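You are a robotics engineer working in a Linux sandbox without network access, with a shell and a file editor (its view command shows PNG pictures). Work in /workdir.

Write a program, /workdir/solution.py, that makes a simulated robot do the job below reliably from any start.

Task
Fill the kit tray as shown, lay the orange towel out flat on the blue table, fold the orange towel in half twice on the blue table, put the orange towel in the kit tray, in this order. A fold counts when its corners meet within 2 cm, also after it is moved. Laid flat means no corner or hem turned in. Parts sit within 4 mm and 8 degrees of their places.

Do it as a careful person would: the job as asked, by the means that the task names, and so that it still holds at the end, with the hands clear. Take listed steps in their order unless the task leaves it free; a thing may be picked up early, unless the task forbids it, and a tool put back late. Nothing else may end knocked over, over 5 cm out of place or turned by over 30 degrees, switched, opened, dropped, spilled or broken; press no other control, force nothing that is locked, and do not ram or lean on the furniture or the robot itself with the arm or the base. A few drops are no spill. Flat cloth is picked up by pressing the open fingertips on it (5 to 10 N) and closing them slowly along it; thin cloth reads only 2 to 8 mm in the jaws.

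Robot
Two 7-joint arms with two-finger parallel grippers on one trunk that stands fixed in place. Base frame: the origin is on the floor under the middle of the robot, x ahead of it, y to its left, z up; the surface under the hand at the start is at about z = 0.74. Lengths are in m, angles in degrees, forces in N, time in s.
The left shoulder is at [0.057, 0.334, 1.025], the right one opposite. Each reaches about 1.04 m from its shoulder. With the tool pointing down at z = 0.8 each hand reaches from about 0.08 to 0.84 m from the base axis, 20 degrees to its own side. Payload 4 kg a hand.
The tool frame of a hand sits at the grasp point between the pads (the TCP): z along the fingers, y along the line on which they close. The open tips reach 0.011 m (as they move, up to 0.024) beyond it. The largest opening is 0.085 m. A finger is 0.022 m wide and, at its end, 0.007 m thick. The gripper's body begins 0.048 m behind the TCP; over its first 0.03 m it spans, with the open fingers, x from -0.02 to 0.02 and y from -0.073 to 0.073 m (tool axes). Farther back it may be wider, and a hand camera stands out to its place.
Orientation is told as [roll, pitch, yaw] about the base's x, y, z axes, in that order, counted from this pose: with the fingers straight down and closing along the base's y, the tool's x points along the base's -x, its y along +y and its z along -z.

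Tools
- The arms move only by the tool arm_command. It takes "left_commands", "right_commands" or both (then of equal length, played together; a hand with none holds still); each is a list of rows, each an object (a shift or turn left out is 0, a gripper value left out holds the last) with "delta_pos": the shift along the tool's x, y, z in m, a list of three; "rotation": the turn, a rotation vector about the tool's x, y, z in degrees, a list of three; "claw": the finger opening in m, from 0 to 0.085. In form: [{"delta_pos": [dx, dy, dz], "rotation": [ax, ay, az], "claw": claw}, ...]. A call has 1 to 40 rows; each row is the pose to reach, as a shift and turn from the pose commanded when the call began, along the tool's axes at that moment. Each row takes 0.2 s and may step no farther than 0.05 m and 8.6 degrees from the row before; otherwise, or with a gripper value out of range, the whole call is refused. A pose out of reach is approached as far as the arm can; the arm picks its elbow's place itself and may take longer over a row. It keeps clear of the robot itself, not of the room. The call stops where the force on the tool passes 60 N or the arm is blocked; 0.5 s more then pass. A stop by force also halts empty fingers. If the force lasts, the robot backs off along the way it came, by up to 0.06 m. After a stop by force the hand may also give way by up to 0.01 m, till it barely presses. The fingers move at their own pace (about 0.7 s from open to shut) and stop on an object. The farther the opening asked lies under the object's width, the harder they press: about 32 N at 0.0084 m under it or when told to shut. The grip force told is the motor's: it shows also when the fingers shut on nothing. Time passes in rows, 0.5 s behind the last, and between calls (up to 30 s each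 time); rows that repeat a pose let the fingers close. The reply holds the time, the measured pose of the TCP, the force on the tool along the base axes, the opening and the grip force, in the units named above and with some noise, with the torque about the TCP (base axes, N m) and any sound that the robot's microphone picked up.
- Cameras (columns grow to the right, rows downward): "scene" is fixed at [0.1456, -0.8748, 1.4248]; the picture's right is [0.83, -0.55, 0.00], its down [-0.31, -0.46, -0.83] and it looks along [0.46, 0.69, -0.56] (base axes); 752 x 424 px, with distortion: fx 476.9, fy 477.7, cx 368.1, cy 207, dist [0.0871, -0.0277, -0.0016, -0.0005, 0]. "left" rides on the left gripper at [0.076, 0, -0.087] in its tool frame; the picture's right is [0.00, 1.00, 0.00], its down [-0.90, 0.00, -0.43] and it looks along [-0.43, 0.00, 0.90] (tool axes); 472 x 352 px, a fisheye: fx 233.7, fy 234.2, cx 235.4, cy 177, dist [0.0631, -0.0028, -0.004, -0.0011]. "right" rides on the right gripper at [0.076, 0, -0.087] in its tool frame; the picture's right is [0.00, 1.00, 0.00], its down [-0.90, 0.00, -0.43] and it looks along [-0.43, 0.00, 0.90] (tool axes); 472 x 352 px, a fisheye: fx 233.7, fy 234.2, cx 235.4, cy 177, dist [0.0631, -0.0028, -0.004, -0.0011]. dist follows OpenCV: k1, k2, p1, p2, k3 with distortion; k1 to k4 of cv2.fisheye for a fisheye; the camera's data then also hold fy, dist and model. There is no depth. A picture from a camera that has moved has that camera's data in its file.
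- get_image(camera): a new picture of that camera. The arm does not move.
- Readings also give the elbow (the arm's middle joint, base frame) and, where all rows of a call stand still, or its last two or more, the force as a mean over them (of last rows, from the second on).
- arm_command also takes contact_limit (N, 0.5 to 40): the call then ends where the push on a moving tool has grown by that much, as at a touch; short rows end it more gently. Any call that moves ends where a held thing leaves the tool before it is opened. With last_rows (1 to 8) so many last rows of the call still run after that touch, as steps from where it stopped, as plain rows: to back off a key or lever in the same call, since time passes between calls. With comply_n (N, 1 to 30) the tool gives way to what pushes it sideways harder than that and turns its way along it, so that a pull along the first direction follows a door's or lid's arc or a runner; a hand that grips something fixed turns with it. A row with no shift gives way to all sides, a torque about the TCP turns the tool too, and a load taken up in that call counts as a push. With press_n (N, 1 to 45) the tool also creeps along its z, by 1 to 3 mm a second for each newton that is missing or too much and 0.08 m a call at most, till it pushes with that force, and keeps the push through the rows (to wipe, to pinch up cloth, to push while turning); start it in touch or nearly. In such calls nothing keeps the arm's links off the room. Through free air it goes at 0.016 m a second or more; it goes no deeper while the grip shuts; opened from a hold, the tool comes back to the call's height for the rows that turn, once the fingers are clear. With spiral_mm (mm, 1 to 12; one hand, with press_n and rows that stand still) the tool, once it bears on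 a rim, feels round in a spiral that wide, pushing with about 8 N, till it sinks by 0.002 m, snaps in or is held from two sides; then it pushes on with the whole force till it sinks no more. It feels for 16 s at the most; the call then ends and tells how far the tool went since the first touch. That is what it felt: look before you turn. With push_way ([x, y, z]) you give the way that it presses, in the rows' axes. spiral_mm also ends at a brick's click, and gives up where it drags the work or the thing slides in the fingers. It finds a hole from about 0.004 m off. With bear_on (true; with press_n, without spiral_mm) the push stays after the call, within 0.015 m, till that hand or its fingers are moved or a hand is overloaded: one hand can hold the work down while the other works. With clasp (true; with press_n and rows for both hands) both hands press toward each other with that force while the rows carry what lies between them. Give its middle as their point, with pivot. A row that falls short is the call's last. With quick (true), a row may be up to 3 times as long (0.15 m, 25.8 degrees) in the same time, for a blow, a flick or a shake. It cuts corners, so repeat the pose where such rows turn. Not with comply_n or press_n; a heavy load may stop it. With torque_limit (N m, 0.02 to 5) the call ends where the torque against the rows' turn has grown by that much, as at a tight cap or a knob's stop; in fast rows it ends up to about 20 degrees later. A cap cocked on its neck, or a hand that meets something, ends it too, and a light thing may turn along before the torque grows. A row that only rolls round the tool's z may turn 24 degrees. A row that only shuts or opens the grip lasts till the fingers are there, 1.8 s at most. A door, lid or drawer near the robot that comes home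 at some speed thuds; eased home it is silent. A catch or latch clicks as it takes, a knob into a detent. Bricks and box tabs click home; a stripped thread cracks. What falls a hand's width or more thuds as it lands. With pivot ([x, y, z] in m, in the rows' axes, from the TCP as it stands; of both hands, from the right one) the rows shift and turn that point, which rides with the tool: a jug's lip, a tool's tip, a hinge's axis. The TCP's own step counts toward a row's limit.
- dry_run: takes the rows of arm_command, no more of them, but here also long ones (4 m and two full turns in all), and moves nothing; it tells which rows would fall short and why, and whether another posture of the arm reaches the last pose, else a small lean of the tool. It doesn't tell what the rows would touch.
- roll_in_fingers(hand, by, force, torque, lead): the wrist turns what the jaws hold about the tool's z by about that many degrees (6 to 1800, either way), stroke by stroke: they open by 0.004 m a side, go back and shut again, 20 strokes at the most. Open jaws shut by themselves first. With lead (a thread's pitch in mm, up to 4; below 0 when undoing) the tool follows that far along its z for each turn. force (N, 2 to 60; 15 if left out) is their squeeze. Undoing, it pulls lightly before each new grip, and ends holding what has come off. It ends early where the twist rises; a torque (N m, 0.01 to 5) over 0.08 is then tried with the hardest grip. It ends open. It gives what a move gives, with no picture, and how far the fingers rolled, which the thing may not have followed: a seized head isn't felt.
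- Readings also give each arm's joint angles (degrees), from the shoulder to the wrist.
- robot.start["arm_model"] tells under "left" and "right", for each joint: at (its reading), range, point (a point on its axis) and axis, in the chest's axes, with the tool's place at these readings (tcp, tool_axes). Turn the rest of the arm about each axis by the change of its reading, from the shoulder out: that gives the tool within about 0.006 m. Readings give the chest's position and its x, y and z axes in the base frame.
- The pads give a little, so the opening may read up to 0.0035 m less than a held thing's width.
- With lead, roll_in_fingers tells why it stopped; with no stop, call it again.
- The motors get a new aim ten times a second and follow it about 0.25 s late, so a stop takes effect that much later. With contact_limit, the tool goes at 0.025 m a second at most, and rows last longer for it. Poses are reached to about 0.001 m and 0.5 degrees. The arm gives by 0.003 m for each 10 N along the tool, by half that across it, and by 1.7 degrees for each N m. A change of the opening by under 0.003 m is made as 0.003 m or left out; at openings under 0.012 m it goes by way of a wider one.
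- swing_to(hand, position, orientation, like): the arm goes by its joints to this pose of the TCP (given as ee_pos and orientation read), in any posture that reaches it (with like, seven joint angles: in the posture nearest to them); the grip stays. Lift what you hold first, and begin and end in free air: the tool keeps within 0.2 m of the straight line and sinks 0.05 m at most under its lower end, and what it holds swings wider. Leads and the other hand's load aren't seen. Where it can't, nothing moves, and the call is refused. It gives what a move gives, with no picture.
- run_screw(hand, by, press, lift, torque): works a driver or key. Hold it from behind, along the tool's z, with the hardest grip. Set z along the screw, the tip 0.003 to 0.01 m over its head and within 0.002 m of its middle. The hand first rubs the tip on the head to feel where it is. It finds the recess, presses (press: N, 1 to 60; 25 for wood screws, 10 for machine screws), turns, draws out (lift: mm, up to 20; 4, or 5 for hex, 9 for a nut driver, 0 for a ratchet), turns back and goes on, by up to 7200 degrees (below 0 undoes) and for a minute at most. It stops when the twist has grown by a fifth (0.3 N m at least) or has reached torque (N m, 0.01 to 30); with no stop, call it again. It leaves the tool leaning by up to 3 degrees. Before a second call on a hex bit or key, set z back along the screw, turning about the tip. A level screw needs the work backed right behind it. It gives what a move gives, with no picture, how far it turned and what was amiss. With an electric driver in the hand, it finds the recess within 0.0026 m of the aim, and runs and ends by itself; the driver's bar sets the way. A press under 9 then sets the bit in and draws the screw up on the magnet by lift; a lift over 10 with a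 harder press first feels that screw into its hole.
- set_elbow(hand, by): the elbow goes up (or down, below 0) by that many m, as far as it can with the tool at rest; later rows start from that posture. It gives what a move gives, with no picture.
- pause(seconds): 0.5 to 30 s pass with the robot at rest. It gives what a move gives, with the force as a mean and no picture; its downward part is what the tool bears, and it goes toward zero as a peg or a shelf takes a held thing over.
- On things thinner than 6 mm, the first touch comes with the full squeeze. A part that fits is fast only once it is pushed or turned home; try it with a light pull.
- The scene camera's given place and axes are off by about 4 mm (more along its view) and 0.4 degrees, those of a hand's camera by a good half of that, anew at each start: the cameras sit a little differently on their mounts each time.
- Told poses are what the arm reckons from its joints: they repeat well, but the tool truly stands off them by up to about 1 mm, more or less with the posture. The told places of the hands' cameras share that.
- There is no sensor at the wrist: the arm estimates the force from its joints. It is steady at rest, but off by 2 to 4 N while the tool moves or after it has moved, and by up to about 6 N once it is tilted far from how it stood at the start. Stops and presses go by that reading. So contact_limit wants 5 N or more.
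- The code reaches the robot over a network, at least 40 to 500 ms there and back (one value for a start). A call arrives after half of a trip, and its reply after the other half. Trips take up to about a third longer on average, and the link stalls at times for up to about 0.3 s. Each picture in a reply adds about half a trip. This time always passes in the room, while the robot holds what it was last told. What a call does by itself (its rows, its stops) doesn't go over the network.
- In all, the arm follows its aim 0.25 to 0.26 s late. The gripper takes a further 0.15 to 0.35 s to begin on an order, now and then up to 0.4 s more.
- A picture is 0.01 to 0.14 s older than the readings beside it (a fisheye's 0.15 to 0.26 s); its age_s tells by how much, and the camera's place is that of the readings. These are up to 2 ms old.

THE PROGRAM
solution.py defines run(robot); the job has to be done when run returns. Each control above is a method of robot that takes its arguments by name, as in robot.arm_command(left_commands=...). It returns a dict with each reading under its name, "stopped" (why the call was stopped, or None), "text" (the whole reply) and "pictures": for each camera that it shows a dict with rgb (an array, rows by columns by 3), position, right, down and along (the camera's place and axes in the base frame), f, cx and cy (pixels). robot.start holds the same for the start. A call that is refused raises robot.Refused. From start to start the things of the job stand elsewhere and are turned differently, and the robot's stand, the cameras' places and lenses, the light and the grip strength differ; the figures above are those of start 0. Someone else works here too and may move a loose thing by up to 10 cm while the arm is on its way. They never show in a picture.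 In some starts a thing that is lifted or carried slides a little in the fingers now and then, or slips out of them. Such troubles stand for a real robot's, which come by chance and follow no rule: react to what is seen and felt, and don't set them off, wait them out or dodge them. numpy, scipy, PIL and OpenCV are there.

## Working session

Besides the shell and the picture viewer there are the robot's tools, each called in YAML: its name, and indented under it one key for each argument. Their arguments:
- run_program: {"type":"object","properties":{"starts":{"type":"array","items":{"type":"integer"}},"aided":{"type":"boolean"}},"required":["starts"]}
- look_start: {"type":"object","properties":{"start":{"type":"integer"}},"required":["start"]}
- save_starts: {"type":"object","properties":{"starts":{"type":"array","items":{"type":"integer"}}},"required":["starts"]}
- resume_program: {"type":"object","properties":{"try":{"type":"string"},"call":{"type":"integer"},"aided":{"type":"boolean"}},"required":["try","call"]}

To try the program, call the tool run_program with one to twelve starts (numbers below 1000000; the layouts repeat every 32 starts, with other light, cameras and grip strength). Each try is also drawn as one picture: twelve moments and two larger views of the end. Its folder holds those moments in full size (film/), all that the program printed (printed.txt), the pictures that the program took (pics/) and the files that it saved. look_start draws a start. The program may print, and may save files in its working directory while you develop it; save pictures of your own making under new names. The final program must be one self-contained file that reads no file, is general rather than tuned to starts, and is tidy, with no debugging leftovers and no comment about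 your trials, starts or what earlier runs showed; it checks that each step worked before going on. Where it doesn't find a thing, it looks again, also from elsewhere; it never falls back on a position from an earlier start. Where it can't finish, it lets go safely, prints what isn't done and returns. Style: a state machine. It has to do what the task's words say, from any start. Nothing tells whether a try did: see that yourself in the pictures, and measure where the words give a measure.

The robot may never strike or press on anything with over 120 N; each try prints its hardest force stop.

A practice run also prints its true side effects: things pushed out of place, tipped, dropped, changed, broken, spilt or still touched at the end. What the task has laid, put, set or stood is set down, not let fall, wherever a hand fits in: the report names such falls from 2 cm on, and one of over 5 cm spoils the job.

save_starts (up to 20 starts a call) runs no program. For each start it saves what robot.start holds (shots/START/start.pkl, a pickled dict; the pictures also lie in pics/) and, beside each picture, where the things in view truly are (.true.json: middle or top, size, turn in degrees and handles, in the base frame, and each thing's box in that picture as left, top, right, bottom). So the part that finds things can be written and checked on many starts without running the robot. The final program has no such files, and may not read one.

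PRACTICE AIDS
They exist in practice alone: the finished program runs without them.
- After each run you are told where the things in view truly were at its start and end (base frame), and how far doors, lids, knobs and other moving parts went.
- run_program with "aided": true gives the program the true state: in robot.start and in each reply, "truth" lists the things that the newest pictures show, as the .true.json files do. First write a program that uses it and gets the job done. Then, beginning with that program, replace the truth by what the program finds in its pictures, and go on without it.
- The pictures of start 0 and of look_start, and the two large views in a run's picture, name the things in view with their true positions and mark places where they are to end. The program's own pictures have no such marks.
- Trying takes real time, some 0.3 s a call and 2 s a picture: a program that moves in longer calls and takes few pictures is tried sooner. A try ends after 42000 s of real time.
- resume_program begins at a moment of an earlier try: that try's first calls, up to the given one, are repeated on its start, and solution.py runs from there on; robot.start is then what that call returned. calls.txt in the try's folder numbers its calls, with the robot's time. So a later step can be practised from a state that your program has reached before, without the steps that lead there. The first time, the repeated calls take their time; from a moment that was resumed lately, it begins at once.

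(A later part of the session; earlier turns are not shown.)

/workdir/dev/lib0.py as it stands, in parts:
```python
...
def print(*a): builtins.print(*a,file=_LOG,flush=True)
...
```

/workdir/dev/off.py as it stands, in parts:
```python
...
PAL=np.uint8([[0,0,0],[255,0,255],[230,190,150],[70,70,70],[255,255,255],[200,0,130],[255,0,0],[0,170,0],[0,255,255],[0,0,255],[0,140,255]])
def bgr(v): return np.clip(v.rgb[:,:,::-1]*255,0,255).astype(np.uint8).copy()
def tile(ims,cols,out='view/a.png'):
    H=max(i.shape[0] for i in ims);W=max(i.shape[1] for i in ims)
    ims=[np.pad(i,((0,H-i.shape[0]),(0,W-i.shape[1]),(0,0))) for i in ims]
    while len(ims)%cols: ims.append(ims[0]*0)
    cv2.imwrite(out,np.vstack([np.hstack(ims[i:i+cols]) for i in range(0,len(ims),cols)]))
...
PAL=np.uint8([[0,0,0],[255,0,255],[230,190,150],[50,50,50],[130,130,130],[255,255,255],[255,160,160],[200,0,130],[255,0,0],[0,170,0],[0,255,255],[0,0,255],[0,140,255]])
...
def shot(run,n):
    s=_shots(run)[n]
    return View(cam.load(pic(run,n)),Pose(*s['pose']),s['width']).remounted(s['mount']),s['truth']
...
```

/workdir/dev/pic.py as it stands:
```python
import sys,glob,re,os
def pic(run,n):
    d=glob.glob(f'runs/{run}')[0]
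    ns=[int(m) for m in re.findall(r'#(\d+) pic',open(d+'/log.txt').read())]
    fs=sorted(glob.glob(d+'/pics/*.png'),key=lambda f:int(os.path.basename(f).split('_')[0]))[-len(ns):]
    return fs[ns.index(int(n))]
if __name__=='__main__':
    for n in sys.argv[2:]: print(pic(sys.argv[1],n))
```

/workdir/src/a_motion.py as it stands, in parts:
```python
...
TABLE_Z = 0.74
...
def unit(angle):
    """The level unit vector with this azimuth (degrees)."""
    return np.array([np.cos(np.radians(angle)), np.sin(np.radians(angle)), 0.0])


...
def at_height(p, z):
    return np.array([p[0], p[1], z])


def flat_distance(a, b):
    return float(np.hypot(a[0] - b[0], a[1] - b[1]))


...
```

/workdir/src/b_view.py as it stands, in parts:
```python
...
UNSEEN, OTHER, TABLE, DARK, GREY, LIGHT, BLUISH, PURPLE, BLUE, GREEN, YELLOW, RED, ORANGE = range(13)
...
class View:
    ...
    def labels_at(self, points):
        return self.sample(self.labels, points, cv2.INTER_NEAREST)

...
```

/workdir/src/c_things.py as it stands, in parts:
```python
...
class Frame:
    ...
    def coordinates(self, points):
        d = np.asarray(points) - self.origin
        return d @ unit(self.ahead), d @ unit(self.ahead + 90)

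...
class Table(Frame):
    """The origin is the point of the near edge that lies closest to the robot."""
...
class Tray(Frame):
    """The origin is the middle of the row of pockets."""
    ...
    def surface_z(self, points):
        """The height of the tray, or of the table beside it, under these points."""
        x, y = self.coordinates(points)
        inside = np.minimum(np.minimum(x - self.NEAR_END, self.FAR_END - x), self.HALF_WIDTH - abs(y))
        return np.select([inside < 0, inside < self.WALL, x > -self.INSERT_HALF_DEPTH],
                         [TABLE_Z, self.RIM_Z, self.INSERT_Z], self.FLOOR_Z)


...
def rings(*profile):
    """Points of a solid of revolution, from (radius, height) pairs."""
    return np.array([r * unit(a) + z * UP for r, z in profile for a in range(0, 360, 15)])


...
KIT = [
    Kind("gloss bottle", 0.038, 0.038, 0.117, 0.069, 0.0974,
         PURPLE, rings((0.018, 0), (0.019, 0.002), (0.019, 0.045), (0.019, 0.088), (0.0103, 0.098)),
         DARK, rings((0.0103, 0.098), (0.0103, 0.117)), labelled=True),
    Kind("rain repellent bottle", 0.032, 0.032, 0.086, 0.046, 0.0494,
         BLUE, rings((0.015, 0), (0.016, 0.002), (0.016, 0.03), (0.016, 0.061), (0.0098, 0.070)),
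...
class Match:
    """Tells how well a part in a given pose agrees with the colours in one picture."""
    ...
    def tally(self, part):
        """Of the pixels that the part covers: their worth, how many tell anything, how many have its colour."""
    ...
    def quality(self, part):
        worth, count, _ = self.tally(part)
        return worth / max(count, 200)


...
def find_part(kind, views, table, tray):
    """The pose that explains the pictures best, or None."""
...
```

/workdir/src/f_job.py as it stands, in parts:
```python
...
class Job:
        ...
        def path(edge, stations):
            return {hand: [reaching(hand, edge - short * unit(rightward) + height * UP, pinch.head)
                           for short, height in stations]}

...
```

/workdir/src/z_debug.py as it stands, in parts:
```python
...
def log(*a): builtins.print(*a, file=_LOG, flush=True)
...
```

```bash
cd /workdir && cat src/d_plan.py
```

```text
# ---------------------------------------------------------------- planning the parts' moves

class Terrain:
    """The heights of all that stands on the table."""
    CELL, CORNER, SHAPE = 0.002, np.array([-0.2, -1.0]), (450, 1000)
    CROWDING = ((0.0, np.inf), (0.002, 4.0), (0.004, 2.2), (0.008, 1.2), (0.014, 0.5))  # gap, cost

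    def __init__(self, table, tray, parts, heaps, failed_poses):
        self.table, self.failed_poses = table, failed_poses
        x, y = np.indices(self.SHAPE) * self.CELL + self.CORNER[:, None, None]
        behind, beside = x - Table.FREE_DEPTH, y - table.coordinates(tray.origin)[1]
        card = np.clip(2.5 * behind, 0, 0.27) * (beside < 0.29)
        carton = 0.125 * (behind > 0.06) * (beside < 0.64)
        covered = cv2.fillPoly(np.zeros(self.SHAPE, np.uint8), [self._cells(heap)[:, ::-1] for heap in heaps], 1)
        depth = cv2.distanceTransform(covered, cv2.DIST_L2, 3) * self.CELL
        heap = covered * np.minimum(0.02 + 0.8 * depth, 0.08)
        heights = np.maximum(tray.surface_z(table.point(x, y)), TABLE_Z + np.max([card, carton, heap], axis=0))
        for part in parts:
            for solid in (part.place(part.kind.body), part.place(part.kind.cap)):
                tiers = np.zeros(self.SHAPE)
                for level in np.unique(solid[:, 2].round(3)):
                    convex_fill(tiers, self._cells(solid[solid[:, 2] > level - 0.001])[:, ::-1], level)
                heights = np.maximum(heights, tiers)
        self._swollen = {0: np.float32(heights)}

    def _cells(self, points):
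        cells = (np.stack(self.table.coordinates(points), -1) - self.CORNER) / self.CELL
        return np.clip(np.round(cells), 0, np.subtract(self.SHAPE, 1)).astype(np.int32)

    def height(self, points, margin):
        """The greatest height within the margin around each point."""
        reach = round(margin / self.CELL)
        if reach not in self._swollen:
            disc = cv2.getStructuringElement(cv2.MORPH_ELLIPSE, (2 * reach + 1,) * 2)
            self._swollen[reach] = cv2.dilate(self._swollen[0], disc)
        cells = self._cells(points)
        return self._swollen[reach][cells[..., 0], cells[..., 1]]

    def overlap(self, points, margin):
        """How far the points would have to rise to be clear."""
        return (self.height(points, margin) - points[:, 2]).max()

    def awkwardness(self, hand, pose, opening):
        """The cost of lowering the hand into this pose; infinite where it can't be done."""
        if not (in_reach(hand, pose) and in_reach(hand, pose.shifted(0.1 * UP))):
            return np.inf
        points = pose.p + hand_points(opening) @ pose.axes.T
        crowding = next((cost for margin, cost in self.CROWDING if self.overlap(points, margin) > -0.002), 0.0)
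        failures = sum(flat_distance(pose.p, failed.p) < 0.03 and abs(pose.axes - failed.axes).max() < 0.15
                       for failed in self.failed_poses)
        return crowding + 1.5 * failures + (pose.tilt / 35) ** 2 + (wrist_turn(hand, pose) / 110) ** 2

    def free_spots(self, radius):
        spots = self.table.point(*np.mgrid[0.07:0.34:0.025, -0.9:0.9:0.025]).reshape(-1, 3)
        return spots[self.table.carries(spots, 0.06) & (self.height(spots, radius) < TABLE_Z + 0.002)]


@dataclass(frozen=True)
class Grasp:
    """A way to hold a part: the hand's pose with the part where it now is."""
    hand: str
    pose: Pose
    part: Part
    play: float = 0.022  # how much wider than the part the fingers open
    cost: float = 0.0

    @property
    def span(self):
        across_width = abs(self.part.axes[:, 0] @ self.pose.axes[:, 1]) > 0.7
        return self.part.kind.width if across_width else self.part.kind.length

    @property
    def opening(self):
        return self.span + self.play

    def is_held_at(self, width):
        return abs(width - self.span + self.part.kind.give) < 0.004

    def carried_to(self, pose):
        """Where the part is once the hand has gone to that pose."""
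        turn = pose.axes @ self.pose.axes.T
        return Part(self.part.kind, pose.p + turn @ (self.part.middle - self.pose.p), turn @ self.part.axes)

    def pitch(self):
        """How far the part leans toward the camera; as much more tilt stands it up."""
        axis = self.part.axes[:, 2]
        return np.degrees(np.arctan2(axis @ unit(self.pose.head), axis[2]))

    def setting_on(self, spot, head, tilt):
        """The pose that rests the part on the spot."""
        pose = Pose(self.pose.p, head, tilt)
        part = self.carried_to(pose)
        return pose.shifted(spot - at_height(part.middle, part.points[:, 2].min()))


@dataclass(frozen=True)
class Transfer:
    grasp: Grasp
    place: Pose
    cost: float
    into_pocket: bool = False


POCKET_PLAY = 0.004  # how far the fingers must at least open among the seated parts
NUDGE_OPENING = 0.008
LEAST_TILT, MOST_TILT = -36, 66


def grasps_of(part, terrain):
    kind = part.kind
    if abs(part.lean - 90) < 75:
        heads, tilts = azimuth(part.axes[:, 2]) + np.array([0, 180]), (-35, -25, 0, 15, 30, 45, 55, 62)
        levels = kind.grip_height, kind.height / 2, 0.014
    else:
        heads = azimuth(part.axes[:, 0]) + np.arange(0, 360, 15 if kind.is_round else 90)
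        tilts = (0, 10, 20, 30, 40, 50, 60) if part.lean < 90 else (-35, -28, 0, 25, 55, 62)
        levels = [kind.grip_height if part.lean < 90 else kind.height - kind.grip_height]
    bites = [bite for bite in (0.015, 0.009, 0.003) if bite + kind.height - kind.grip_height > 0.010]

    def ways(hand, head, tilt, level, bite):
        for play in (0.022, 0.009):
            pose = Pose.of_tips(part.place(UP * level), wrap(head), tilt, width=kind.width)
            grasp = Grasp(hand, pose.shifted(bite * pose.axes[:, 2]), part, play)
            cost = terrain.awkwardness(hand, grasp.pose, grasp.opening)
            if cost < np.inf and not part.contains_any(grasp.pose.p + hand_points(grasp.opening) @ pose.axes.T):
                yield replace(grasp, cost=cost + 100 * (0.015 - bite) + 150 * (0.022 - play))

    found = [cheapest(ways(*way)) for way in itertools.product(HANDS, heads, tilts, levels, bites)]
    return sorted(filter(None, found), key=lambda grasp: grasp.cost)


def cheapest(options):
    return min((o for o in options if o and o.cost < np.inf), key=lambda o: o.cost, default=None)


def unlike(grasps):
    """The cheapest of the grasps that hold the part the same way."""
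    kept = {}
    for grasp in grasps:
        depth = round(np.linalg.norm(grasp.pose.p - grasp.part.place(np.zeros(3))), 3)
        kept.setdefault((grasp.hand, grasp.span, depth, round(grasp.pose.tilt + grasp.pitch())), grasp)
    return list(kept.values())


def plan_insertion(grasps, tray, terrain):
    def options(grasp):
        kind, tilt = grasp.part.kind, grasp.pose.tilt + grasp.pitch()
        squared = 0 if grasp.span == kind.width else 90
        for turn in range(0, 360, 15 if kind.is_round else 180) if LEAST_TILT < tilt < MOST_TILT else ():
            place = grasp.setting_on(tray.pocket(kind), wrap(tray.ahead + squared + turn), tilt)
            cost = terrain.awkwardness(grasp.hand, place, grasp.span + POCKET_PLAY)
            yield Transfer(grasp, place, grasp.cost + cost, into_pocket=True)

    return cheapest(option for grasp in unlike(grasps) for option in options(grasp))


def plan_set_down(grasp, tilt, spots, terrain, turns=range(-120, 121, 30)):
    """The best way to rest the part, with the hand at this tilt, on the first spot that allows it."""
    for spot in spots if LEAST_TILT < tilt < MOST_TILT else ():
        places = [grasp.setting_on(spot, azimuth(spot - SHOULDER[grasp.hand]) + turn, tilt) for turn in turns]
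        best = cheapest(Transfer(grasp, place, grasp.cost + terrain.awkwardness(grasp.hand, place, grasp.opening))
                        for place in places)
        if best:
            return best
    return None


def nearest(spots, point, count):
    return spots[np.argsort(np.linalg.norm(spots - point, axis=1))[:count]]


def plan_handover(grasps, tray, terrain):
    """Moves the part to a spot from where a hand can take it on to its pocket."""
    part = grasps[0].part
    spots = terrain.free_spots(part.kind.length / 2 + 0.035)
    stretch = [np.linalg.norm((spots - SHOULDER[hand])[:, :2], axis=1) for hand in HANDS]
    spots = spots[np.argsort(np.max(stretch, axis=0))[:24:4]]
    options = []
    for grasp, spot in itertools.product(unlike(grasps)[:3], spots):
        for turns in [range(-120, 121, 30)] if part.kind.is_round else [(-30,), (30,), (90,)]:
            first = plan_set_down(grasp, grasp.pose.tilt + grasp.pitch(), [spot], terrain, turns)
            second = first and plan_insertion(grasps_of(grasp.carried_to(first.place), terrain), tray, terrain)
            if second:
                options.append(replace(first, cost=first.cost + second.cost))
        if len(options) >= 3:
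            break
    return cheapest(options)


def plan_righting(grasps, terrain):
    """Stands a fallen part up, or else lays it so that this can be done next."""
    part = grasps[0].part
    spots = terrain.free_spots(0.06)
    handy = nearest(spots, terrain.table.point(0.12, 0.0), 12)
    choices = np.vstack([nearest(spots, part.middle, 6), handy])
    if part.lean > 135:
        return cheapest(plan_set_down(grasp, grasp.pose.tilt + by, choices, terrain)
                        for grasp in unlike(grasps) for by in (90, -90))
    standing = cheapest(plan_set_down(grasp, grasp.pose.tilt + grasp.pitch(), choices, terrain) for grasp in grasps)
    return standing or cheapest(
        plan_set_down(grasp, grasp.pose.tilt + grasp.pitch() - 90 * np.sign(grasp.pitch()), handy, terrain,
                      (-30, 0, 30) if grasp.pitch() < 0 else (-120, 120)) for grasp in grasps)


def plan_transfer(part, tray, terrain):
    """The next move on the part's way into its pocket, or None."""
    grasps = grasps_of(part, terrain)
    if not grasps:
        return None
    if part.lean > 15:
        return plan_righting(grasps, terrain)
    direct = plan_insertion(grasps, tray, terrain)
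    if direct and direct.cost < 3:
        return direct
    handover = plan_handover(grasps, tray, terrain)
    return cheapest([direct, handover and replace(handover, cost=handover.cost + 1)])


def plan_nudge(part, terrain):
    """Rolls or slides a hemmed-in part toward open ground, under the fingertips."""
    crest = at_height(part.middle, part.points[:, 2].max())
    handy = terrain.table.point(0.15, 0.0)
    goal = min((spot for spot in terrain.free_spots(0.06) if flat_distance(spot, crest) > 0.04),
               key=lambda spot: 2 * flat_distance(spot, crest) + flat_distance(spot, handy), default=handy)
    onward = azimuth(lowest_route(crest, goal, nearer_hand(crest), 0, 0.025, terrain)[:4][-1] - crest)
    lies = abs(part.lean - 90) < 30
    options = []
    for veer, hand, turn, tilt, lead in itertools.product(range(0, 360, 90 if lies else 45), HANDS, range(0, 360, 90),
                                                          (0, 15, 30), (-0.006, -0.002, 0.002)):
        way = azimuth(part.axes[:, 2 * lies]) + veer
        if terrain.overlap(part.points + 0.012 * unit(way), 0.0) > 0.006:
            continue
        start = Pose.of_tips(crest + lead * unit(way), wrap(way + turn), tilt, width=NUDGE_OPENING)
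        end = start.shifted((0.012 - 2 * lead) * unit(way))
        cost = sum(terrain.awkwardness(hand, pose, NUDGE_OPENING) for pose in (start, end))
        options.append(Transfer(Grasp(hand, start, part), end, cost + abs(wrap(way - onward)) / 5 + 400 * lead))
    return cheapest(options)


def lowest_route(start, goal, hand, tilt, radius, terrain):
    """A way over the table that goes round things rather than over them."""
    table = terrain.table
    spots = table.point(*np.mgrid[0:0.47:0.01, -0.9:0.9:0.01])
    stretch = np.linalg.norm((spots - SHOULDER[hand])[..., :2], axis=-1)
    ends = [flat_distance(end, SHOULDER[hand]) for end in (start, goal)]
    closest, farthest = min(0.3 + WRIST_BEHIND_TCP * np.sin(np.radians(tilt)), *ends), max(0.68, *ends)
    toll = (1 + 150 * (terrain.height(spots, radius) - TABLE_Z) + 3 * ~table.carries(spots, 0.06)
            + 10 * ~table.carries(spots, 0.025) + 100 * ((stretch < closest) | (stretch > farthest))).ravel()
    spots = spots.reshape(-1, 3)
    a, b = cKDTree(spots).query_pairs(0.023, output_type="ndarray").T
    roads = csr_matrix(((toll[a] + toll[b]) * np.linalg.norm(spots[a] - spots[b], axis=1), (a, b)), (len(spots),) * 2)
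    first, last = (np.linalg.norm((spots - end)[:, :2], axis=1).argmin() for end in (start, goal))
    _, onward = dijkstra(roads, directed=False, indices=last, return_predecessors=True)
    route = [first]
    while route[-1] != last:
        route.append(onward[route[-1]])
    return np.vstack([at_height(start, TABLE_Z), spots[route[1:-1]], at_height(goal, TABLE_Z)])


def carry_path(grasp, start, end, terrain, clearance=0.011):
    """Poses that take the part from above one pose to above the other, close over what is below it."""
    hand, kind = grasp.hand, grasp.part.kind
    route = lowest_route(start.p, end.p, hand, max(start.tilt, end.tilt), kind.length / 2 + 0.02, terrain)
    travelled = np.r_[0, np.cumsum(np.linalg.norm(np.diff(route, axis=0), axis=1) + 1e-6)]
    turns = wrist_turn(hand, start), wrist_turn(hand, end)
    count = int(max(travelled[-1] / 0.018, np.hypot(turns[1] - turns[0], end.tilt - start.tilt) / 5)) + 2
    poses, heights = [], []
    for share in np.linspace(0, 1, count):
        p = np.array([np.interp(share * travelled[-1], travelled, column) for column in route.T])
        bearing, turn = azimuth(p - SHOULDER[hand]), np.interp(share, (0, 1), turns)
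        tilt = np.interp(share, (0, 1), (start.tilt, end.tilt))
        eased = [Pose(at_height(p, start.p[2] + 0.05), bearing + less, tilt) for less in np.linspace(turn, 0, 21)]
        pose = next((pose for pose in eased if in_reach(hand, pose)), None) or within_reach(hand, eased[0])
        load = np.vstack([pose.p + hand_points(grasp.span) @ pose.axes.T, grasp.carried_to(pose).points])
        poses.append(pose)
        rise = terrain.overlap(load, 0.008)
        hurdle = load[:, 2].min() + rise - TABLE_Z
        heights.append(pose.p[2] + rise + clearance + min(2 * hurdle, 0.0075 if grasp.part.lean < 15 else 0.024))
    heights = ndimage.maximum_filter1d(heights, 3)
    return [replace(pose, p=at_height(pose.p, z)) for pose, z in zip(poses, heights)]
```

```bash
cd /workdir && sed -n '/^class Kind/,$p' src/c_things.py; grep -E "^(PART wax|STATE (survey|choose)|   #[0-9]+ pic)" runs/077_start170/log.txt | awk '{printf "%s | ", $0}' | sed 's/ \+/ /g' | cut -c1-1800; echo; grep -E "^(PART wax|STATE (survey|choose)|   #[0-9]+ pic)" runs/077_start174/log.txt | awk '{printf "%s | ", $0}' | sed 's/ \+/ /g' | cut -c600-1700
```

```text
class Kind:
    """A part of the kit; its own z runs from the foot to the cap."""
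    name: str
    width: float
    length: float
    height: float
    grip_height: float
    pocket_y: float
    body_colour: int
    body: np.ndarray
    cap_colour: int
    cap: np.ndarray
    labelled: bool = False
    give: float = 0.0015  # how much less than its width it reads in the jaws

    @property
    def is_round(self):
        return self.width == self.length


# In the order of the card's steps.
KIT = [
    Kind("gloss bottle", 0.038, 0.038, 0.117, 0.069, 0.0974,
         PURPLE, rings((0.018, 0), (0.019, 0.002), (0.019, 0.045), (0.019, 0.088), (0.0103, 0.098)),
         DARK, rings((0.0103, 0.098), (0.0103, 0.117)), labelled=True),
    Kind("rain repellent bottle", 0.032, 0.032, 0.086, 0.046, 0.0494,
         BLUE, rings((0.015, 0), (0.016, 0.002), (0.016, 0.03), (0.016, 0.061), (0.0098, 0.070)),
         DARK, rings((0.0098, 0.070), (0.0098, 0.086)), labelled=True),
    Kind("scent vial", 0.022, 0.022, 0.066, 0.046, 0.0086,
         GREEN, rings((0.0105, 0), (0.0105, 0.047)), LIGHT, rings((0.0105, 0.047), (0.0095, 0.066))),
    Kind("wax pot", 0.052, 0.052, 0.048, 0.042, -0.0433,
         YELLOW, rings((0.0255, 0), (0.0255, 0.036)), DARK, rings((0.025, 0.036), (0.025, 0.048))),
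    Kind("applicator block", 0.028, 0.042, 0.052, 0.044, -0.0993,
         RED, box_points((-0.014, 0.014), (-0.021, 0.021), (0, 0.042), 0.02),
         DARK, box_points((-0.013, 0.013), (-0.020, 0.020), (0.042, 0.052), 0.02), give=0.005),
]


@dataclass(frozen=True)
class Part:
    kind: Kind
    middle: np.ndarray
    axes: np.ndarray
    is_seated: bool = False

    def place(self, points):
        """From the part's own frame into the base frame."""
        return self.middle + (points - UP * self.kind.height / 2) @ self.axes.T

    @property
    def points(self):
        return self.place(np.vstack([self.kind.body, self.kind.cap]))

    def contains_any(self, points):
        own = (points - self.middle) @ self.axes + UP * self.kind.height / 2
        return any(((own > solid.min(0)) & (own < solid.max(0))).all(1).any()
                   for solid in (self.kind.body, self.kind.cap))

    @property
    def lean(self):
        return np.degrees(np.arccos(np.clip(self.axes[2, 2], -1, 1)))

    def moved(self, x, y, z=0.0, turn=0.0, tip=0.0):
        """Shifted, turned about the upright, and tipped farther the way that it leans."""
        hinge = unit(azimuth(self.axes[:, 2]) + 90)
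        rotation = cv2.Rodrigues(UP * np.radians(turn))[0] @ cv2.Rodrigues(hinge * np.radians(tip))[0]
        return replace(self, middle=self.middle + [x, y, z], axes=rotation @ self.axes)


def seated(kind, tray):
    """The part as it stands in its pocket."""
    axes = Rotation.from_euler("z", tray.ahead + 90, degrees=True).as_matrix()
    return Part(kind, tray.pocket(kind) + UP * kind.height / 2, axes, is_seated=True)


class Match:
    """Tells how well a part in a given pose agrees with the colours in one picture."""
    ZOOM = 3

    def __init__(self, kind, view, tray):
        self.view = view
        body, cap = np.full((2, ORANGE + 1), -0.4, np.float32)
        body[[GREY, LIGHT, BLUISH]] = (0, 0.4, 0.5) if kind.labelled else (-0.5, -0.8, -0.2)
        cap[[DARK, GREY, LIGHT, BLUISH]] = (0.8, 0.5, -0.2, 0.1) if kind.cap_colour == DARK else (-0.4, 0.3, 0.8, 0.1)
        body[[TABLE, kind.body_colour]], cap[[TABLE, kind.body_colour]] = (-1, 1), -1
        body[[UNSEEN, OTHER]] = cap[[UNSEEN, OTHER]] = 0
        bed = np.zeros_like(view.labels)
        convex_fill(bed, view.project(tray.bed_corners()), 1)
        dark_anyway = bed & np.isin(view.labels, (DARK, GREY))
        layers = [np.minimum(worth[view.labels], 1 - dark_anyway) for worth in (body, cap)]
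        layers.append(np.float32(view.labels == kind.body_colour))
        self.body, self.cap, self.own = (cv2.resize(layer, None, fx=self.ZOOM, fy=self.ZOOM) for layer in layers)

    def tally(self, part):
        """Of the pixels that the part covers: their worth, how many tell anything, how many have its colour."""
        floor = [-np.inf, -np.inf, Tray.INSERT_Z if part.is_seated else 0]
        solids = [np.maximum(part.place(solid), floor) for solid in (part.kind.body, part.kind.cap)]
        outlines = [(self.view.project(solid) + 0.5) * self.ZOOM - 0.5 for solid in solids]
        size = self.body.shape[::-1]
        low = np.clip(np.vstack(outlines).min(0) - 1, 0, size).astype(int)
        high = np.clip(np.vstack(outlines).max(0) + 2, 0, size).astype(int)
        if (high <= low).any():
            return 0.0, 0, 0.0
        canvas = np.zeros((high - low)[::-1], np.uint8)
        cap_in_front = (self.view.position - solids[1][0]) @ part.axes[:, 2] > 0
        for piece in (0, 1) if cap_in_front else (1, 0):
            convex_fill(canvas, outlines[piece] - low, piece + 1)
        window = np.s_[low[1]:high[1], low[0]:high[0]]
        worths = np.r_[self.body[window][canvas == 1], self.cap[window][canvas == 2]]
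        return worths.sum(), np.count_nonzero(worths), self.own[window][canvas > 0].sum()

    def score(self, part):
        return self.tally(part)[0]

    def quality(self, part):
        worth, count, _ = self.tally(part)
        return worth / max(count, 200)


def resting_turns(kind):
    """The ways in which the part can rest: on its foot, on a side, on its cap."""
    spins = [0] if kind.is_round else [0, 90]
    turns = [0] if kind.is_round else range(0, 180, 30)
    leans = (0, 180) if kind.height < 2 * kind.width else (0,)
    angles = [(turn, lean, 0) for lean in leans for turn in turns]
    angles += [(turn, 90, spin) for turn in range(0, 360, 30) for spin in spins]
    return Rotation.from_euler("ZYZ", angles, degrees=True).as_matrix()


def refine(part, matches, step=0.004, free=False):
    """Shifts and turns the part to its best agreement; free lets it also rise and tip."""
    turn = 0 if part.kind.is_round and abs(part.axes[2, 2]) > 0.999 else 8
    best, _ = climb(lambda d: sum(match.score(part.moved(*d)) for match in matches),
                    np.zeros(5), [step, step, step * free, turn, 8 * free], 5)
    return part.moved(*best)


def find_part(kind, views, table, tray):
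    """The pose that explains the pictures best, or None."""
    matches = [Match(kind, view, tray) for view in views]
    sightings = []
    for view in views:
        _, _, stats, centroids = cv2.connectedComponentsWithStats(np.uint8(view.labels == kind.body_colour))
        blobs = [(area, pixel) for area, pixel in zip(stats[1:, cv2.CC_STAT_AREA], centroids[1:])
                 if area > 6 and table.carries(view.on_plane(pixel, TABLE_Z + 0.03), -0.03)]
        sightings += [(view, pixel) for _, pixel in sorted(blobs, key=lambda blob: -blob[0])[:3]]
    guesses = {}
    for (number, (view, pixel)), axes in itertools.product(enumerate(sightings), resting_turns(kind)):
        part = Part(kind, np.zeros(3), axes)
        body, bottom = part.place(UP * kind.body[:, 2].max() / 2), part.points[:, 2].min()
        for level in (TABLE_Z, Tray.FLOOR_Z, Tray.INSERT_Z):
            guess = part.moved(*view.on_plane(pixel, level + body[2] - bottom) - body)
            if level == TABLE_Z or abs(tray.surface_z(guess.middle) - level) < 0.003:
                score = sum(match.score(guess) for match in matches)
                guesses.setdefault((number, round(part.lean), level), []).append((score, guess))
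    leaders = sorted((max(group, key=lambda g: g[0]) for group in guesses.values()), key=lambda g: -g[0])
    leaders = [guess for _, guess in leaders]
    fits = [refine(guess, matches) for stance in (0, 90, 180)
            for guess in [guess for guess in leaders if round(guess.lean) == stance][:3]]
    if not fits:
        return None
    if not kind.is_round:
        fits += [refine(part.moved(0, 0, 0, turn), matches) for part in fits for turn in (60, 120)]

    def evidence(part):
        worth, _, own = np.sum([match.tally(part) for match in matches], axis=0)
        return min(worth, 6 * own) * (1.1 if part.lean < 1 else 1) * (1.25 if part.is_seated else 1)

    in_pocket = refine(seated(kind, tray), matches, step=0.002)
    if flat_distance(in_pocket.middle, tray.pocket(kind)) < 0.012:
        fits.append(in_pocket)
    part = max(fits, key=evidence)
    if part.lean > 1 and len(views) > 1:
        propped = refine(part, matches, free=True)
        if evidence(propped) > 1.1 * evidence(part) and propped.points[:, 2].min() > TABLE_Z - 0.004:
            part = propped
    return part if max(match.quality(part) for match in matches) > 0.2 else None

 #6 pic left | #7 pic right | #11 pic right | #14 pic right | #17 pic right | STATE survey | #20 pic left | #21 pic right | #24 pic left | PART wax p survey [2.5 1.3 0. ] lean 0/0 | STATE choose_move | #28 pic left | #31 pic left | #35 pic right | #41 pic right | STATE choose_move | #48 pic right | #51 pic right | STATE survey | #55 pic left | #56 pic right | #59 pic left | PART wax p survey [2.4 1.1 0. ] lean 0/0 | STATE choose_move | #63 pic left | #66 pic left | #69 pic left | STATE choose_move | #82 pic right | #85 pic right | #88 pic right | #94 pic right | STATE choose_move | #101 pic right | #104 pic right | STATE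 survey | #108 pic left | #109 pic right | #112 pic left | PART wax p survey [2.1 0.8 0. ] lean 0/0 | STATE choose_move | #116 pic left | #119 pic left | #122 pic left | STATE choose_move | #134 pic right | #137 pic right | #140 pic right | #146 pic right | STATE choose_move | #153 pic right | #156 pic right | STATE survey | #160 pic left | #161 pic right | #164 pic left | PART wax p survey [1.3 1.2 0. ] lean 0/0 | STATE choose_move | #168 pic left | #171 pic left | PART wax p close [146. 42.1 0. ] lean 180/0 | STATE survey | #177 pic left | #178 pic right | #181 pic left | PART wax p survey [2.3 0.4 0. ] lean 0/0 | STATE choose_move | #185 pic left | #188 pic left | PART wax p close [146.1 43.2 0. ] lean 180/0 | STATE survey | #194 pic left | #195 pic right | #198 pic left | PART wax p survey [ 3. -0.8 0. ] lean 0/0 | STATE choose_move | #202 pic left | #205 pic left | PART wax p close [147.4 44.1 0. ] lean 180/0 | STATE survey | #211 pic left | #212 pic right | #215 pic left | PART wax p survey [2.2 0.9 0. ] lean 0/0 | STATE choose_move | #219 pic left | #222 pic left | PART wax p close [145.9 41.3 0. ] lean 180/0 | STATE survey | #228 pic left | #229 

t | PART wax p survey [ 189.6 -621. 1.5] lean 90/0 | STATE choose_move | #115 pic left | #118 pic left | #122 pic right | #129 pic right | STATE choose_move | #136 pic right | #139 pic right | STATE survey | #143 pic left | #144 pic right | #147 pic left | PART wax p survey [ 189.4 -621.8 1.5] lean 90/0 | STATE choose_move | #151 pic right | #154 pic right | PART wax p close [ 137.7 -530.3 0. ] lean 0/0 | STATE survey | #161 pic left | #162 pic right | #165 pic left | PART wax p survey [ 269.1 -551.8 1.5] lean 90/0 | STATE choose_move | #169 pic right | #172 pic right | PART wax p close [-3.5 1. 0. ] lean 0/0 | #176 pic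 left | PART wax p again q0.55 [1.6 0.1 0. ] lean 0/0 | STATE choose_move | #188 pic right | #191 pic right | PART wax p close [ 0.1 -0.3 0. ] lean 0/0 | #194 pic right | PART wax p again q0.62 [0.4 0.1 0. ] lean 0/0 | #200 pic right | PART wax p held [-0.5 0.1 1.2] lean 1/1 | STATE choose_move | #207 pic right | #210 pic right | PART wax p close SEATED [ 1.2 -0.4 0. ] lean 0/0 | STATE survey | #214 pic left | #215 pic right | #218 pic left | STATE choose_move | #222 pi
```

```bash
cd /workdir && cat src/b_view.py
```

```text
# ---------------------------------------------------------------- pictures

UNSEEN, OTHER, TABLE, DARK, GREY, LIGHT, BLUISH, PURPLE, BLUE, GREEN, YELLOW, RED, ORANGE = range(13)
TABLE_COLOUR = np.float32([0.45, 0.61, 0.79])


def classify(rgb):
    """Colour classes of a picture that is balanced on the table's blue."""
    hue, sat, value = cv2.split(cv2.cvtColor(rgb, cv2.COLOR_RGB2HSV))
    coloured = sat * value > 0.07
    grey = ~coloured | (value < 0.22) | (sat < 0.31 + 0.25 * np.maximum(0, 0.7 - value))
    yellow_from = 65 - 40 * sat
    rules = [(BLUE, coloured & (abs(hue - 217) < 14) & (sat > 0.70 - 0.1 * value)),
             (TABLE, ~grey & (hue > 195) & (hue < 217)),
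             (BLUISH, ~grey & (hue >= 217) & (hue <= 231)),
             (PURPLE, coloured & (abs(hue - 262) < 31) & (sat > 0.31)),
             (GREEN, coloured & (abs(hue - 145) < 45) & (sat > 0.25)),
             (RED, coloured & (abs(wrap(hue + 12)) < 20) & (sat > 0.45)),
             (YELLOW, coloured & (hue > yellow_from) & (hue < 85) & (sat > 0.25)),
             (ORANGE, coloured & (hue > 8) & (hue <= yellow_from) & (sat > 0.25)),
             (DARK, grey & (value < 0.3)),
             (GREY, grey & (value < 0.62)),
             (LIGHT, grey)]
    return np.select([mask for _, mask in rules], [label for label, _ in rules], OTHER).astype(np.uint8)


def largest_blob(mask):
    labels, count = ndimage.label(mask)
    return labels == 1 + np.argmax(np.bincount(labels.ravel())[1:]) if count else mask


def convex_fill(canvas, pixels, value):
    hull = cv2.convexHull(np.round(np.clip(pixels, -1e4, 1e4) * 16).astype(np.int32))
    cv2.fillConvexPoly(canvas, hull, value, shift=4)


def climb(score, start, steps, halvings):
    """Pattern search for the greatest score. Returns the place and its score."""
    place, steps = np.array(start, float), np.array(steps, float)
    best = score(place)
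    for _ in range(halvings):
        for _ in range(12):
            before = best
            for move in np.vstack([np.diag(steps), -np.diag(steps)]):
                if move.any() and (value := score(place + move)) > best:
                    place, best = place + move, value
            if best == before:
                break
        steps /= 2
    return place, best


class View:
    """One picture of a hand camera, with its geometry and colour classes."""

    def __init__(self, picture, pose, width):
        self.pose, self.width = pose, width
        self.position = np.array(picture["position"])
        self.axes = np.array([picture[name] for name in ("right", "down", "along")])
        self.focus = np.array([picture["f"], picture["fy"]])
        self.centre = np.array([picture["cx"], picture["cy"]])
        self.lens = np.poly1d([*picture["dist"][::-1], 1.0])
        rgb = cv2.GaussianBlur(np.asarray(picture["rgb"], np.float32) / 255, (0, 0), 0.6)
        self.rgb = rgb * self._balance(rgb)
        self.labels = classify(self.rgb)
        self._blank_hand()

    def remounted(self, mount_error):
        """The same picture, with the camera shifted and turned on its mount."""
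        view = copy.copy(self)
        view.position = self.position + self.pose.axes @ mount_error[:3]
        view.axes = Rotation.from_rotvec(self.pose.axes @ mount_error[3:], degrees=True).apply(self.axes)
        return view

    def project(self, points):
        d = (np.asarray(points) - self.position) @ self.axes.T
        across = np.hypot(d[..., 0], d[..., 1]) + 1e-12
        angle = np.minimum(np.arctan2(across, d[..., 2]), 1.5)
        return d[..., :2] * (angle * self.lens(angle ** 2) / across)[..., None] * self.focus + self.centre

    def on_plane(self, pixels, z):
        """Where the rays through these pixels meet a level plane."""
        d = (np.asarray(pixels, float) - self.centre) / self.focus
        bent = np.linalg.norm(d, axis=-1, keepdims=True) + 1e-12
        angles = np.linspace(0, 1.5, 300)
        angle = np.interp(bent, angles * self.lens(angles ** 2), angles)
        ray = np.concatenate([d / bent * np.sin(angle), np.cos(angle)], -1) @ self.axes
        return self.position + ray * (z - self.position[2]) / np.minimum(ray[..., 2:], -1e-3)

    def sample(self, image, points, interpolation=cv2.INTER_LINEAR):
        """The image's values at a two-dimensional array of points."""
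        return cv2.remap(image, self.project(points).astype(np.float32), None, interpolation)

    def labels_at(self, points):
        return self.sample(self.labels, points, cv2.INTER_NEAREST)

    @staticmethod
    def _balance(rgb):
        hue, sat, value = cv2.split(cv2.cvtColor(rgb, cv2.COLOR_RGB2HSV))
        table = (abs(hue - 205) < 25) & (sat > 0.12) & (value > 0.35)
        if table.sum() < 500:
            return np.ones(3, np.float32)
        chroma = sat * value
        table &= chroma > 0.75 * np.percentile(chroma[table], 80)
        return TABLE_COLOUR / np.median(rgb[table], axis=0)

    def _blank_hand(self):
        hidden = np.zeros_like(self.labels)
        for box in finger_boxes(self.width):
            convex_fill(hidden, self.project(self.pose.p + box @ self.pose.axes.T), 1)
        rows, columns = np.indices(hidden.shape)
        right, down = (columns - self.centre[0]) / self.focus[0], (rows - self.centre[1]) / self.focus[1]
        hidden[(np.hypot(right, down) > 1.18) | (down > 0.58) | ((down > 0.4) & (abs(right) > 0.4))] = 1
        self.labels[cv2.dilate(hidden, np.ones((7, 7), np.uint8)) > 0] = UNSEEN
```

```bash
cd /workdir && cat > /tmp/v.py <<'EOF'
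exec(open('dev/off.py').read())
ims=[];labs=[]
for run,n in (('077_start170',168),('077_start170',171),('077_start174',144),('077_start174',151)):
    v,T=shot(run,n); ims.append(bgr(v)[:290,40:430]); labs.append(PAL[v.labels][:290,40:430])
tile(ims+labs,4)
EOF
rm -f view/a.png; python3 /tmp/v.py
```

```text
(no output)
```

View /workdir/view/a.png

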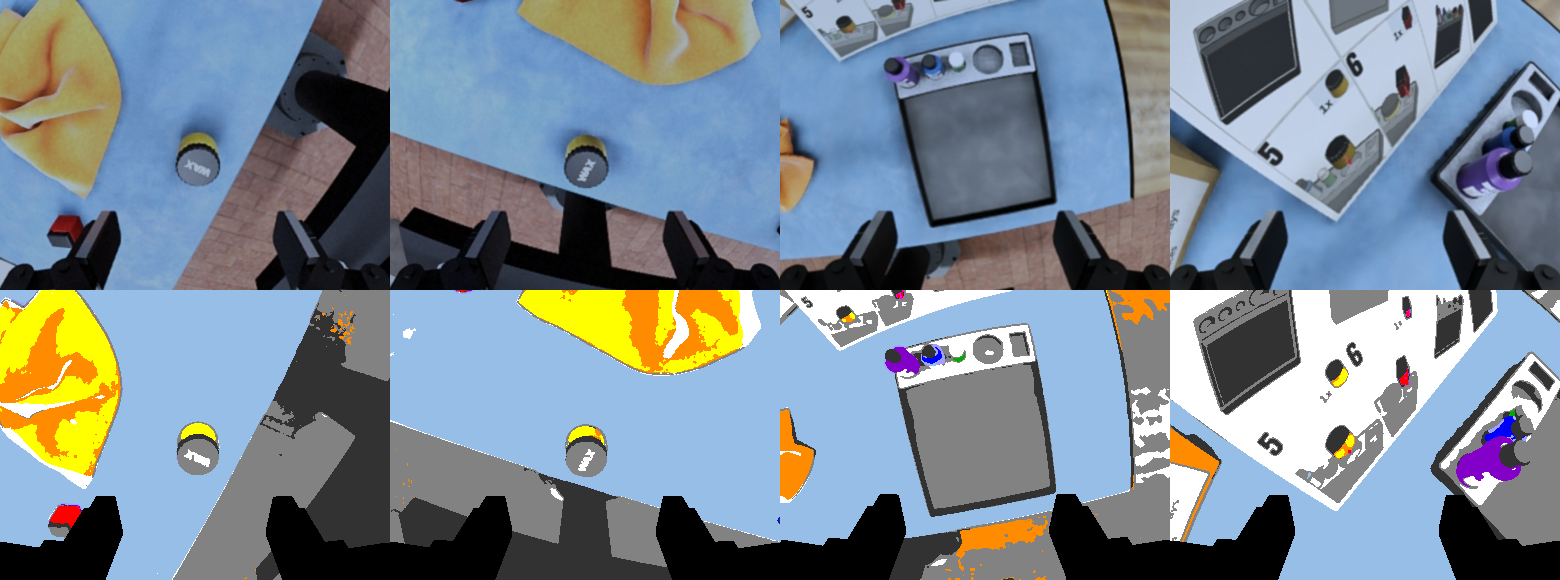

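```bash
cd /workdir; sed -n 1,54p src/c_things.py; nproc; grep -hE "^PART .* (survey|close)" runs/0[4-7]*/log.txt | python3 -c "
import sys,re,collections,numpy as np
C=collections.Counter()
for l in sys.stdin:
    m=re.match(r'PART (.{5}) (\w+).*?\[(.*)\] lean (\d+)/(\d+)',l)
    if m:
        e=np.linalg.norm(np.array(m[3].split(),float)[:2]); C[m[1],m[2],'bad' if e>25 else 'lean' if abs(int(m[4])-int(m[5]))>30 else 'ok']+=1
print(sorted(C.items()))"
```

```text
# ---------------------------------------------------------------- table and tray

@dataclass(frozen=True)
class Frame:
    """A level frame: its origin, and the azimuth of its x axis."""
    origin: np.ndarray
    ahead: float

    def point(self, x, y, z=TABLE_Z):
        x, y, z = (np.asarray(v, float)[..., None] for v in (x, y, z))
        return at_height(self.origin, 0) + x * unit(self.ahead) + y * unit(self.ahead + 90) + z * UP

    def coordinates(self, points):
        d = np.asarray(points) - self.origin
        return d @ unit(self.ahead), d @ unit(self.ahead + 90)

    def nudged(self, x, y, turn):
        return replace(self, origin=self.point(x, y), ahead=self.ahead + turn)


@dataclass(frozen=True)
class Table(Frame):
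    """The origin is the point of the near edge that lies closest to the robot."""
    right_end: float
    left_end: float

    FREE_DEPTH = 0.39  # the card and the carton stand behind this

    def carries(self, points, margin=0.0):
        x, y = self.coordinates(points)
        return (x > margin) & (x < 0.55) & (y > self.right_end + margin) & (y < self.left_end - margin)


def find_table(views):
    grid = Frame(np.zeros(3), 0).point(*np.mgrid[0:1.3:0.004, -1.2:1.2:0.004])
    blue = np.any([view.labels_at(grid) == TABLE for view in views], axis=0)
    points = grid[largest_blob(ndimage.binary_opening(blue, iterations=3))]
    if len(points) < 6000:
        raise Setback("the blue table is not in sight")
    outline = points[cv2.convexHull(np.float32(points[:, :2]), returnPoints=False).ravel()]
    sides = [(a, b) for a, b in itertools.combinations(outline, 2) if flat_distance(a, b) > 0.3]

    def support(side):
        normal = unit(wrap(azimuth(side[1] - side[0]) + 90, 180))
        depth = (points - side[0]) @ normal
        return np.count_nonzero(abs(depth) < 0.008) if depth.min() > -0.008 and side[0] @ normal > 0.1 else 0

    a, b = max(sides, key=support)
    ahead = wrap(azimuth(b - a) + 90, 180)
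    along = outline @ unit(ahead + 90)
    return Table(unit(ahead) * (a @ unit(ahead)), ahead, along.min(), along.max())


2
[(('appli', 'close', 'ok'), 495), (('appli', 'survey', 'lean'), 1), (('appli', 'survey', 'ok'), 994), (('gloss', 'close', 'ok'), 401), (('gloss', 'survey', 'ok'), 188), (('rain ', 'close', 'lean'), 1), (('rain ', 'close', 'ok'), 434), (('rain ', 'survey', 'bad'), 2), (('rain ', 'survey', 'lean'), 2), (('rain ', 'survey', 'ok'), 372), (('scent', 'close', 'ok'), 461), (('scent', 'survey', 'ok'), 568), (('wax p', 'close', 'bad'), 13), (('wax p', 'close', 'ok'), 415), (('wax p', 'survey', 'bad'), 4), (('wax p', 'survey', 'ok'), 774)]
```

```bash
cd /workdir && grep -n "def rings" -A5 src/c_things.py; cat > dev/partdata.py <<'EOF'
exec(open('dev/off.py').read())
import random
def sightings(pat='0[4-7]*',share=.04,seed=0):
    rnd=random.Random(seed)
    for d in sorted(glob.glob('runs/'+pat)):
        if not os.path.exists(d+'/log.txt') or not os.path.exists(d+'/views.pkl'): continue
        ns=[]; run=d[5:]; seen=0
        for l in open(d+'/log.txt'):
            if (m:=re.match(r'\s+#(\d+) pic [lr]',l)): ns.append(int(m[1]))
            elif (m:=re.match(r'PART (.{5}) (survey|close).*?\[(.*)\] lean (\d+)/(\d+)',l)):
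                e=np.linalg.norm(np.array(m[3].split(),float)[:2]); tag='bad' if e>25 else 'fallen' if int(m[5])>15 else 'ok'
                if tag=='fallen': seen+=1
                if (tag=='ok' and rnd.random()>share*(3 if m[1]=='wax p' else 1)) or (tag=='fallen' and seen>6): continue
                S=[shot(run,n) for n in ns[-(3 if m[2]=='survey' else 2):]]; T=S[-1][1]; t=T['kit tray_top']
                tray=Tray(np.array(t['top'])+.157*unit(t['yaw']+90),t['yaw']+90); b=T['blue table_top']; a=b['yaw']+90
                o=unit(a)*(np.array(b['top'])@unit(a)-.368); y=np.array(b['top'])@unit(a+90); table=Table(o,a,y-.6,y+.6)
                k=next(k for k in KIT if k.name[:5]==m[1])
                yield dict(name='%s:%d %s %s'%(run,ns[-1],m[1],m[2]),tag=tag,views=[s[0] for s in S],tray=tray,table=table,kind=k,true=T[k.name])
EOF
cat > /tmp/c.py <<'EOF'
exec(open('dev/partdata.py').read())
def capworth(m,part):
    m2=copy.copy(m); m2.body=0*m.body; w,c,_=m2.tally(part); return w/max(c,50)
R=[]
for s in sightings():
    p=find_part(s['kind'],s['views'],s['table'],s['tray'])
    if not p: print(s['name'],'none'); continue
    e=1e3*flat_distance(p.middle,s['true']['centre']); ms=[Match(p.kind,v,s['tray']) for v in s['views']]
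    ring=(rings((.05,0))+at_height(p.middle,TABLE_Z))[None]
    g=max(np.isin(v.labels_at(ring),(TABLE,ORANGE)).mean() for v in s['views'])
    R.append((s['name'],s['tag'],e,p.lean,max(capworth(m,p) for m in ms),g,s['tray'].surface_z(ring).max()>TABLE_Z,s['table'].coordinates(p.middle)[0],[round(m.quality(p),2) for m in ms]))
pickle.dump(R,open('/tmp/R.pkl','wb'))
f=lambda r:print('%s %s e%.0f lean%.0f cap %.2f ground %.2f tray %d depth %.2f'%r[:-1],np.array(r[-1]))
print(len(R))
for r in R:
    if r[2]>25 or r[4]<.25 or (r[5]<.45 and not r[6]): f(r)
EOF
time python3 /tmp/c.py
```

```text
185:def rings(*profile):
186-    """Points of a solid of revolution, from (radius, height) pairs."""
187-    return np.array([r * unit(a) + z * UP for r, z in profile for a in range(0, 360, 15)])
188-
189-
190-@dataclass(frozen=True, eq=False)Traceback (most recent call last):
  File "/tmp/c.py", line 5, in <module>
    for s in sightings():
             ~~~~~~~~~^^
  File "<string>", line 14, in sightings
  File "<string>", line 27, in shot
  File "/workdir/dev/pic.py", line 6, in pic
    return fs[ns.index(int(n))]
           ~~^^^^^^^^^^^^^^^^^^
IndexError: list index out of range

real	0m0.674s
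user	0m0.731s
sys	0m0.057s
```

```bash
cd /workdir && python3 - <<'EOF'
s=open('dev/partdata.py').read()
s=s.replace("        ns=[]; run=d[5:]; seen=0\n","        ns=[]; run=d[5:]; seen=0\n        if len(glob.glob(d+'/pics/*.png'))<len(re.findall(r'#\\d+ pic',open(d+'/log.txt').read())): continue\n")
open('dev/partdata.py','w').write(s)
EOF
time python3 /tmp/c.py
```

```text
338
043_start12:59 rain  survey ok e2 lean0 cap 0.20 ground 0.88 tray 0 depth 0.26 [0.62 0.   0.57]
051_start71:98 gloss survey fallen e1 lean90 cap 0.03 ground 0.50 tray 0 depth 0.10 [0.77 0.75 0.82]
052_start85:112 rain  close ok e1 lean0 cap -0.67 ground 0.21 tray 1 depth 0.26 [0.63 0.53]
054_start105:260 appli survey fallen e2 lean90 cap 0.00 ground 0.00 tray 1 depth 0.24 [0.   0.9  0.78]
054_start105:267 appli close fallen e1 lean90 cap -0.19 ground 0.00 tray 1 depth 0.24 [0.88 0.83]
054_start107:112 rain  close fallen e3 lean90 cap -0.29 ground 0.12 tray 1 depth 0.25 [0.43 0.53]
054_start108:110 rain  survey bad e26 lean74 cap 0.61 ground 0.00 tray 1 depth 0.30 [0.   0.47 0.22]
055_start125:24 gloss survey ok e3 lean0 cap 0.24 ground 1.00 tray 0 depth 0.14 [0.68 0.67 0.71]
055_start125:24 appli survey ok e2 lean0 cap 0.19 ground 0.96 tray 0 depth 0.05 [ 0.48 -0.01  0.32]
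055_start127:236 appli close fallen e1 lean90 cap -0.05 ground 0.17 tray 1 depth 0.19 [0.94 0.84]
057_start258:112 rain  survey bad e27 lean0 cap 0.54 ground 0.00 tray 1 depth 0.27 [0.36 0.24 0.38]
058_start386:199 appli survey fallen e2 lean90 cap 0.06 ground 1.00 tray 0 depth 0.43 [0.76 0.35 0.74]
059_start386:220 appli survey fallen e5 lean90 cap -0.05 ground 0.00 tray 1 depth 0.19 [0.76 0.93 0.75]
059_start386:227 appli close fallen e8 lean90 cap -0.04 ground 0.00 tray 1 depth 0.19 [0.92 0.87]
059_start386:243 appli survey fallen e12 lean90 cap -0.00 ground 0.00 tray 1 depth 0.20 [0.72 0.88 0.75]
059_start386:250 appli close fallen e8 lean90 cap -0.17 ground 0.00 tray 1 depth 0.20 [0.93 0.88]
059_start386:270 appli survey fallen e2 lean90 cap 0.25 ground 1.00 tray 0 depth 0.22 [0.76 0.55 0.79]
059_start450:276 appli survey fallen e12 lean90 cap 0.00 ground 0.00 tray 1 depth 0.19 [0.84 0.92 0.87]
059_start450:283 appli close fallen e2 lean90 cap -0.32 ground 0.00 tray 1 depth 0.19 [0.93 0.95]
060_start610:24 rain  survey ok e2 lean0 cap 0.23 ground 1.00 tray 0 depth 0.15 [0.38 0.63 0.47]
062_start141:59 rain  survey ok e1 lean0 cap 0.21 ground 1.00 tray 0 depth 0.10 [0.65 0.   0.46]
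062_start738:25 rain  survey ok e1 lean0 cap 0.24 ground 1.00 tray 0 depth 0.15 [0.38 0.5  0.51]
073_start168:174 wax p survey bad e132 lean0 cap 0.50 ground 0.00 tray 1 depth 0.32 [ 0.    0.43 -0.06]
077_start170:24 rain  survey ok e1 lean0 cap 0.23 ground 0.75 tray 0 depth 0.37 [0.57 0.   0.43]
077_start170:171 wax p close bad e152 lean180 cap 0.00 ground 0.71 tray 0 depth 0.21 [0.71 0.99]
077_start170:188 wax p close bad e152 lean180 cap 0.00 ground 0.75 tray 0 depth 0.21 [0.68 0.89]
077_start170:205 wax p close bad e154 lean180 cap 0.00 ground 0.88 tray 0 depth 0.21 [0.07 0.97]
077_start170:222 wax p close bad e152 lean180 cap 0.00 ground 0.92 tray 0 depth 0.21 [-0.4   0.99]
077_start174:111 wax p survey bad e649 lean90 cap 0.28 ground 0.00 tray 0 depth 0.49 [ 0.    0.24 -0.01]
077_start174:147 wax p survey bad e650 lean90 cap 0.29 ground 0.00 tray 0 depth 0.49 [ 0.    0.25 -0.01]
077_start174:154 wax p close bad e548 lean0 cap 0.28 ground 0.46 tray 0 depth 0.44 [0.2 0. ]
077_start174:165 wax p survey bad e614 lean90 cap 0.50 ground 0.00 tray 0 depth 0.57 [0.   0.18 0.39]
real	3m19.644s
user	3m7.807s
sys	0m4.364s
```

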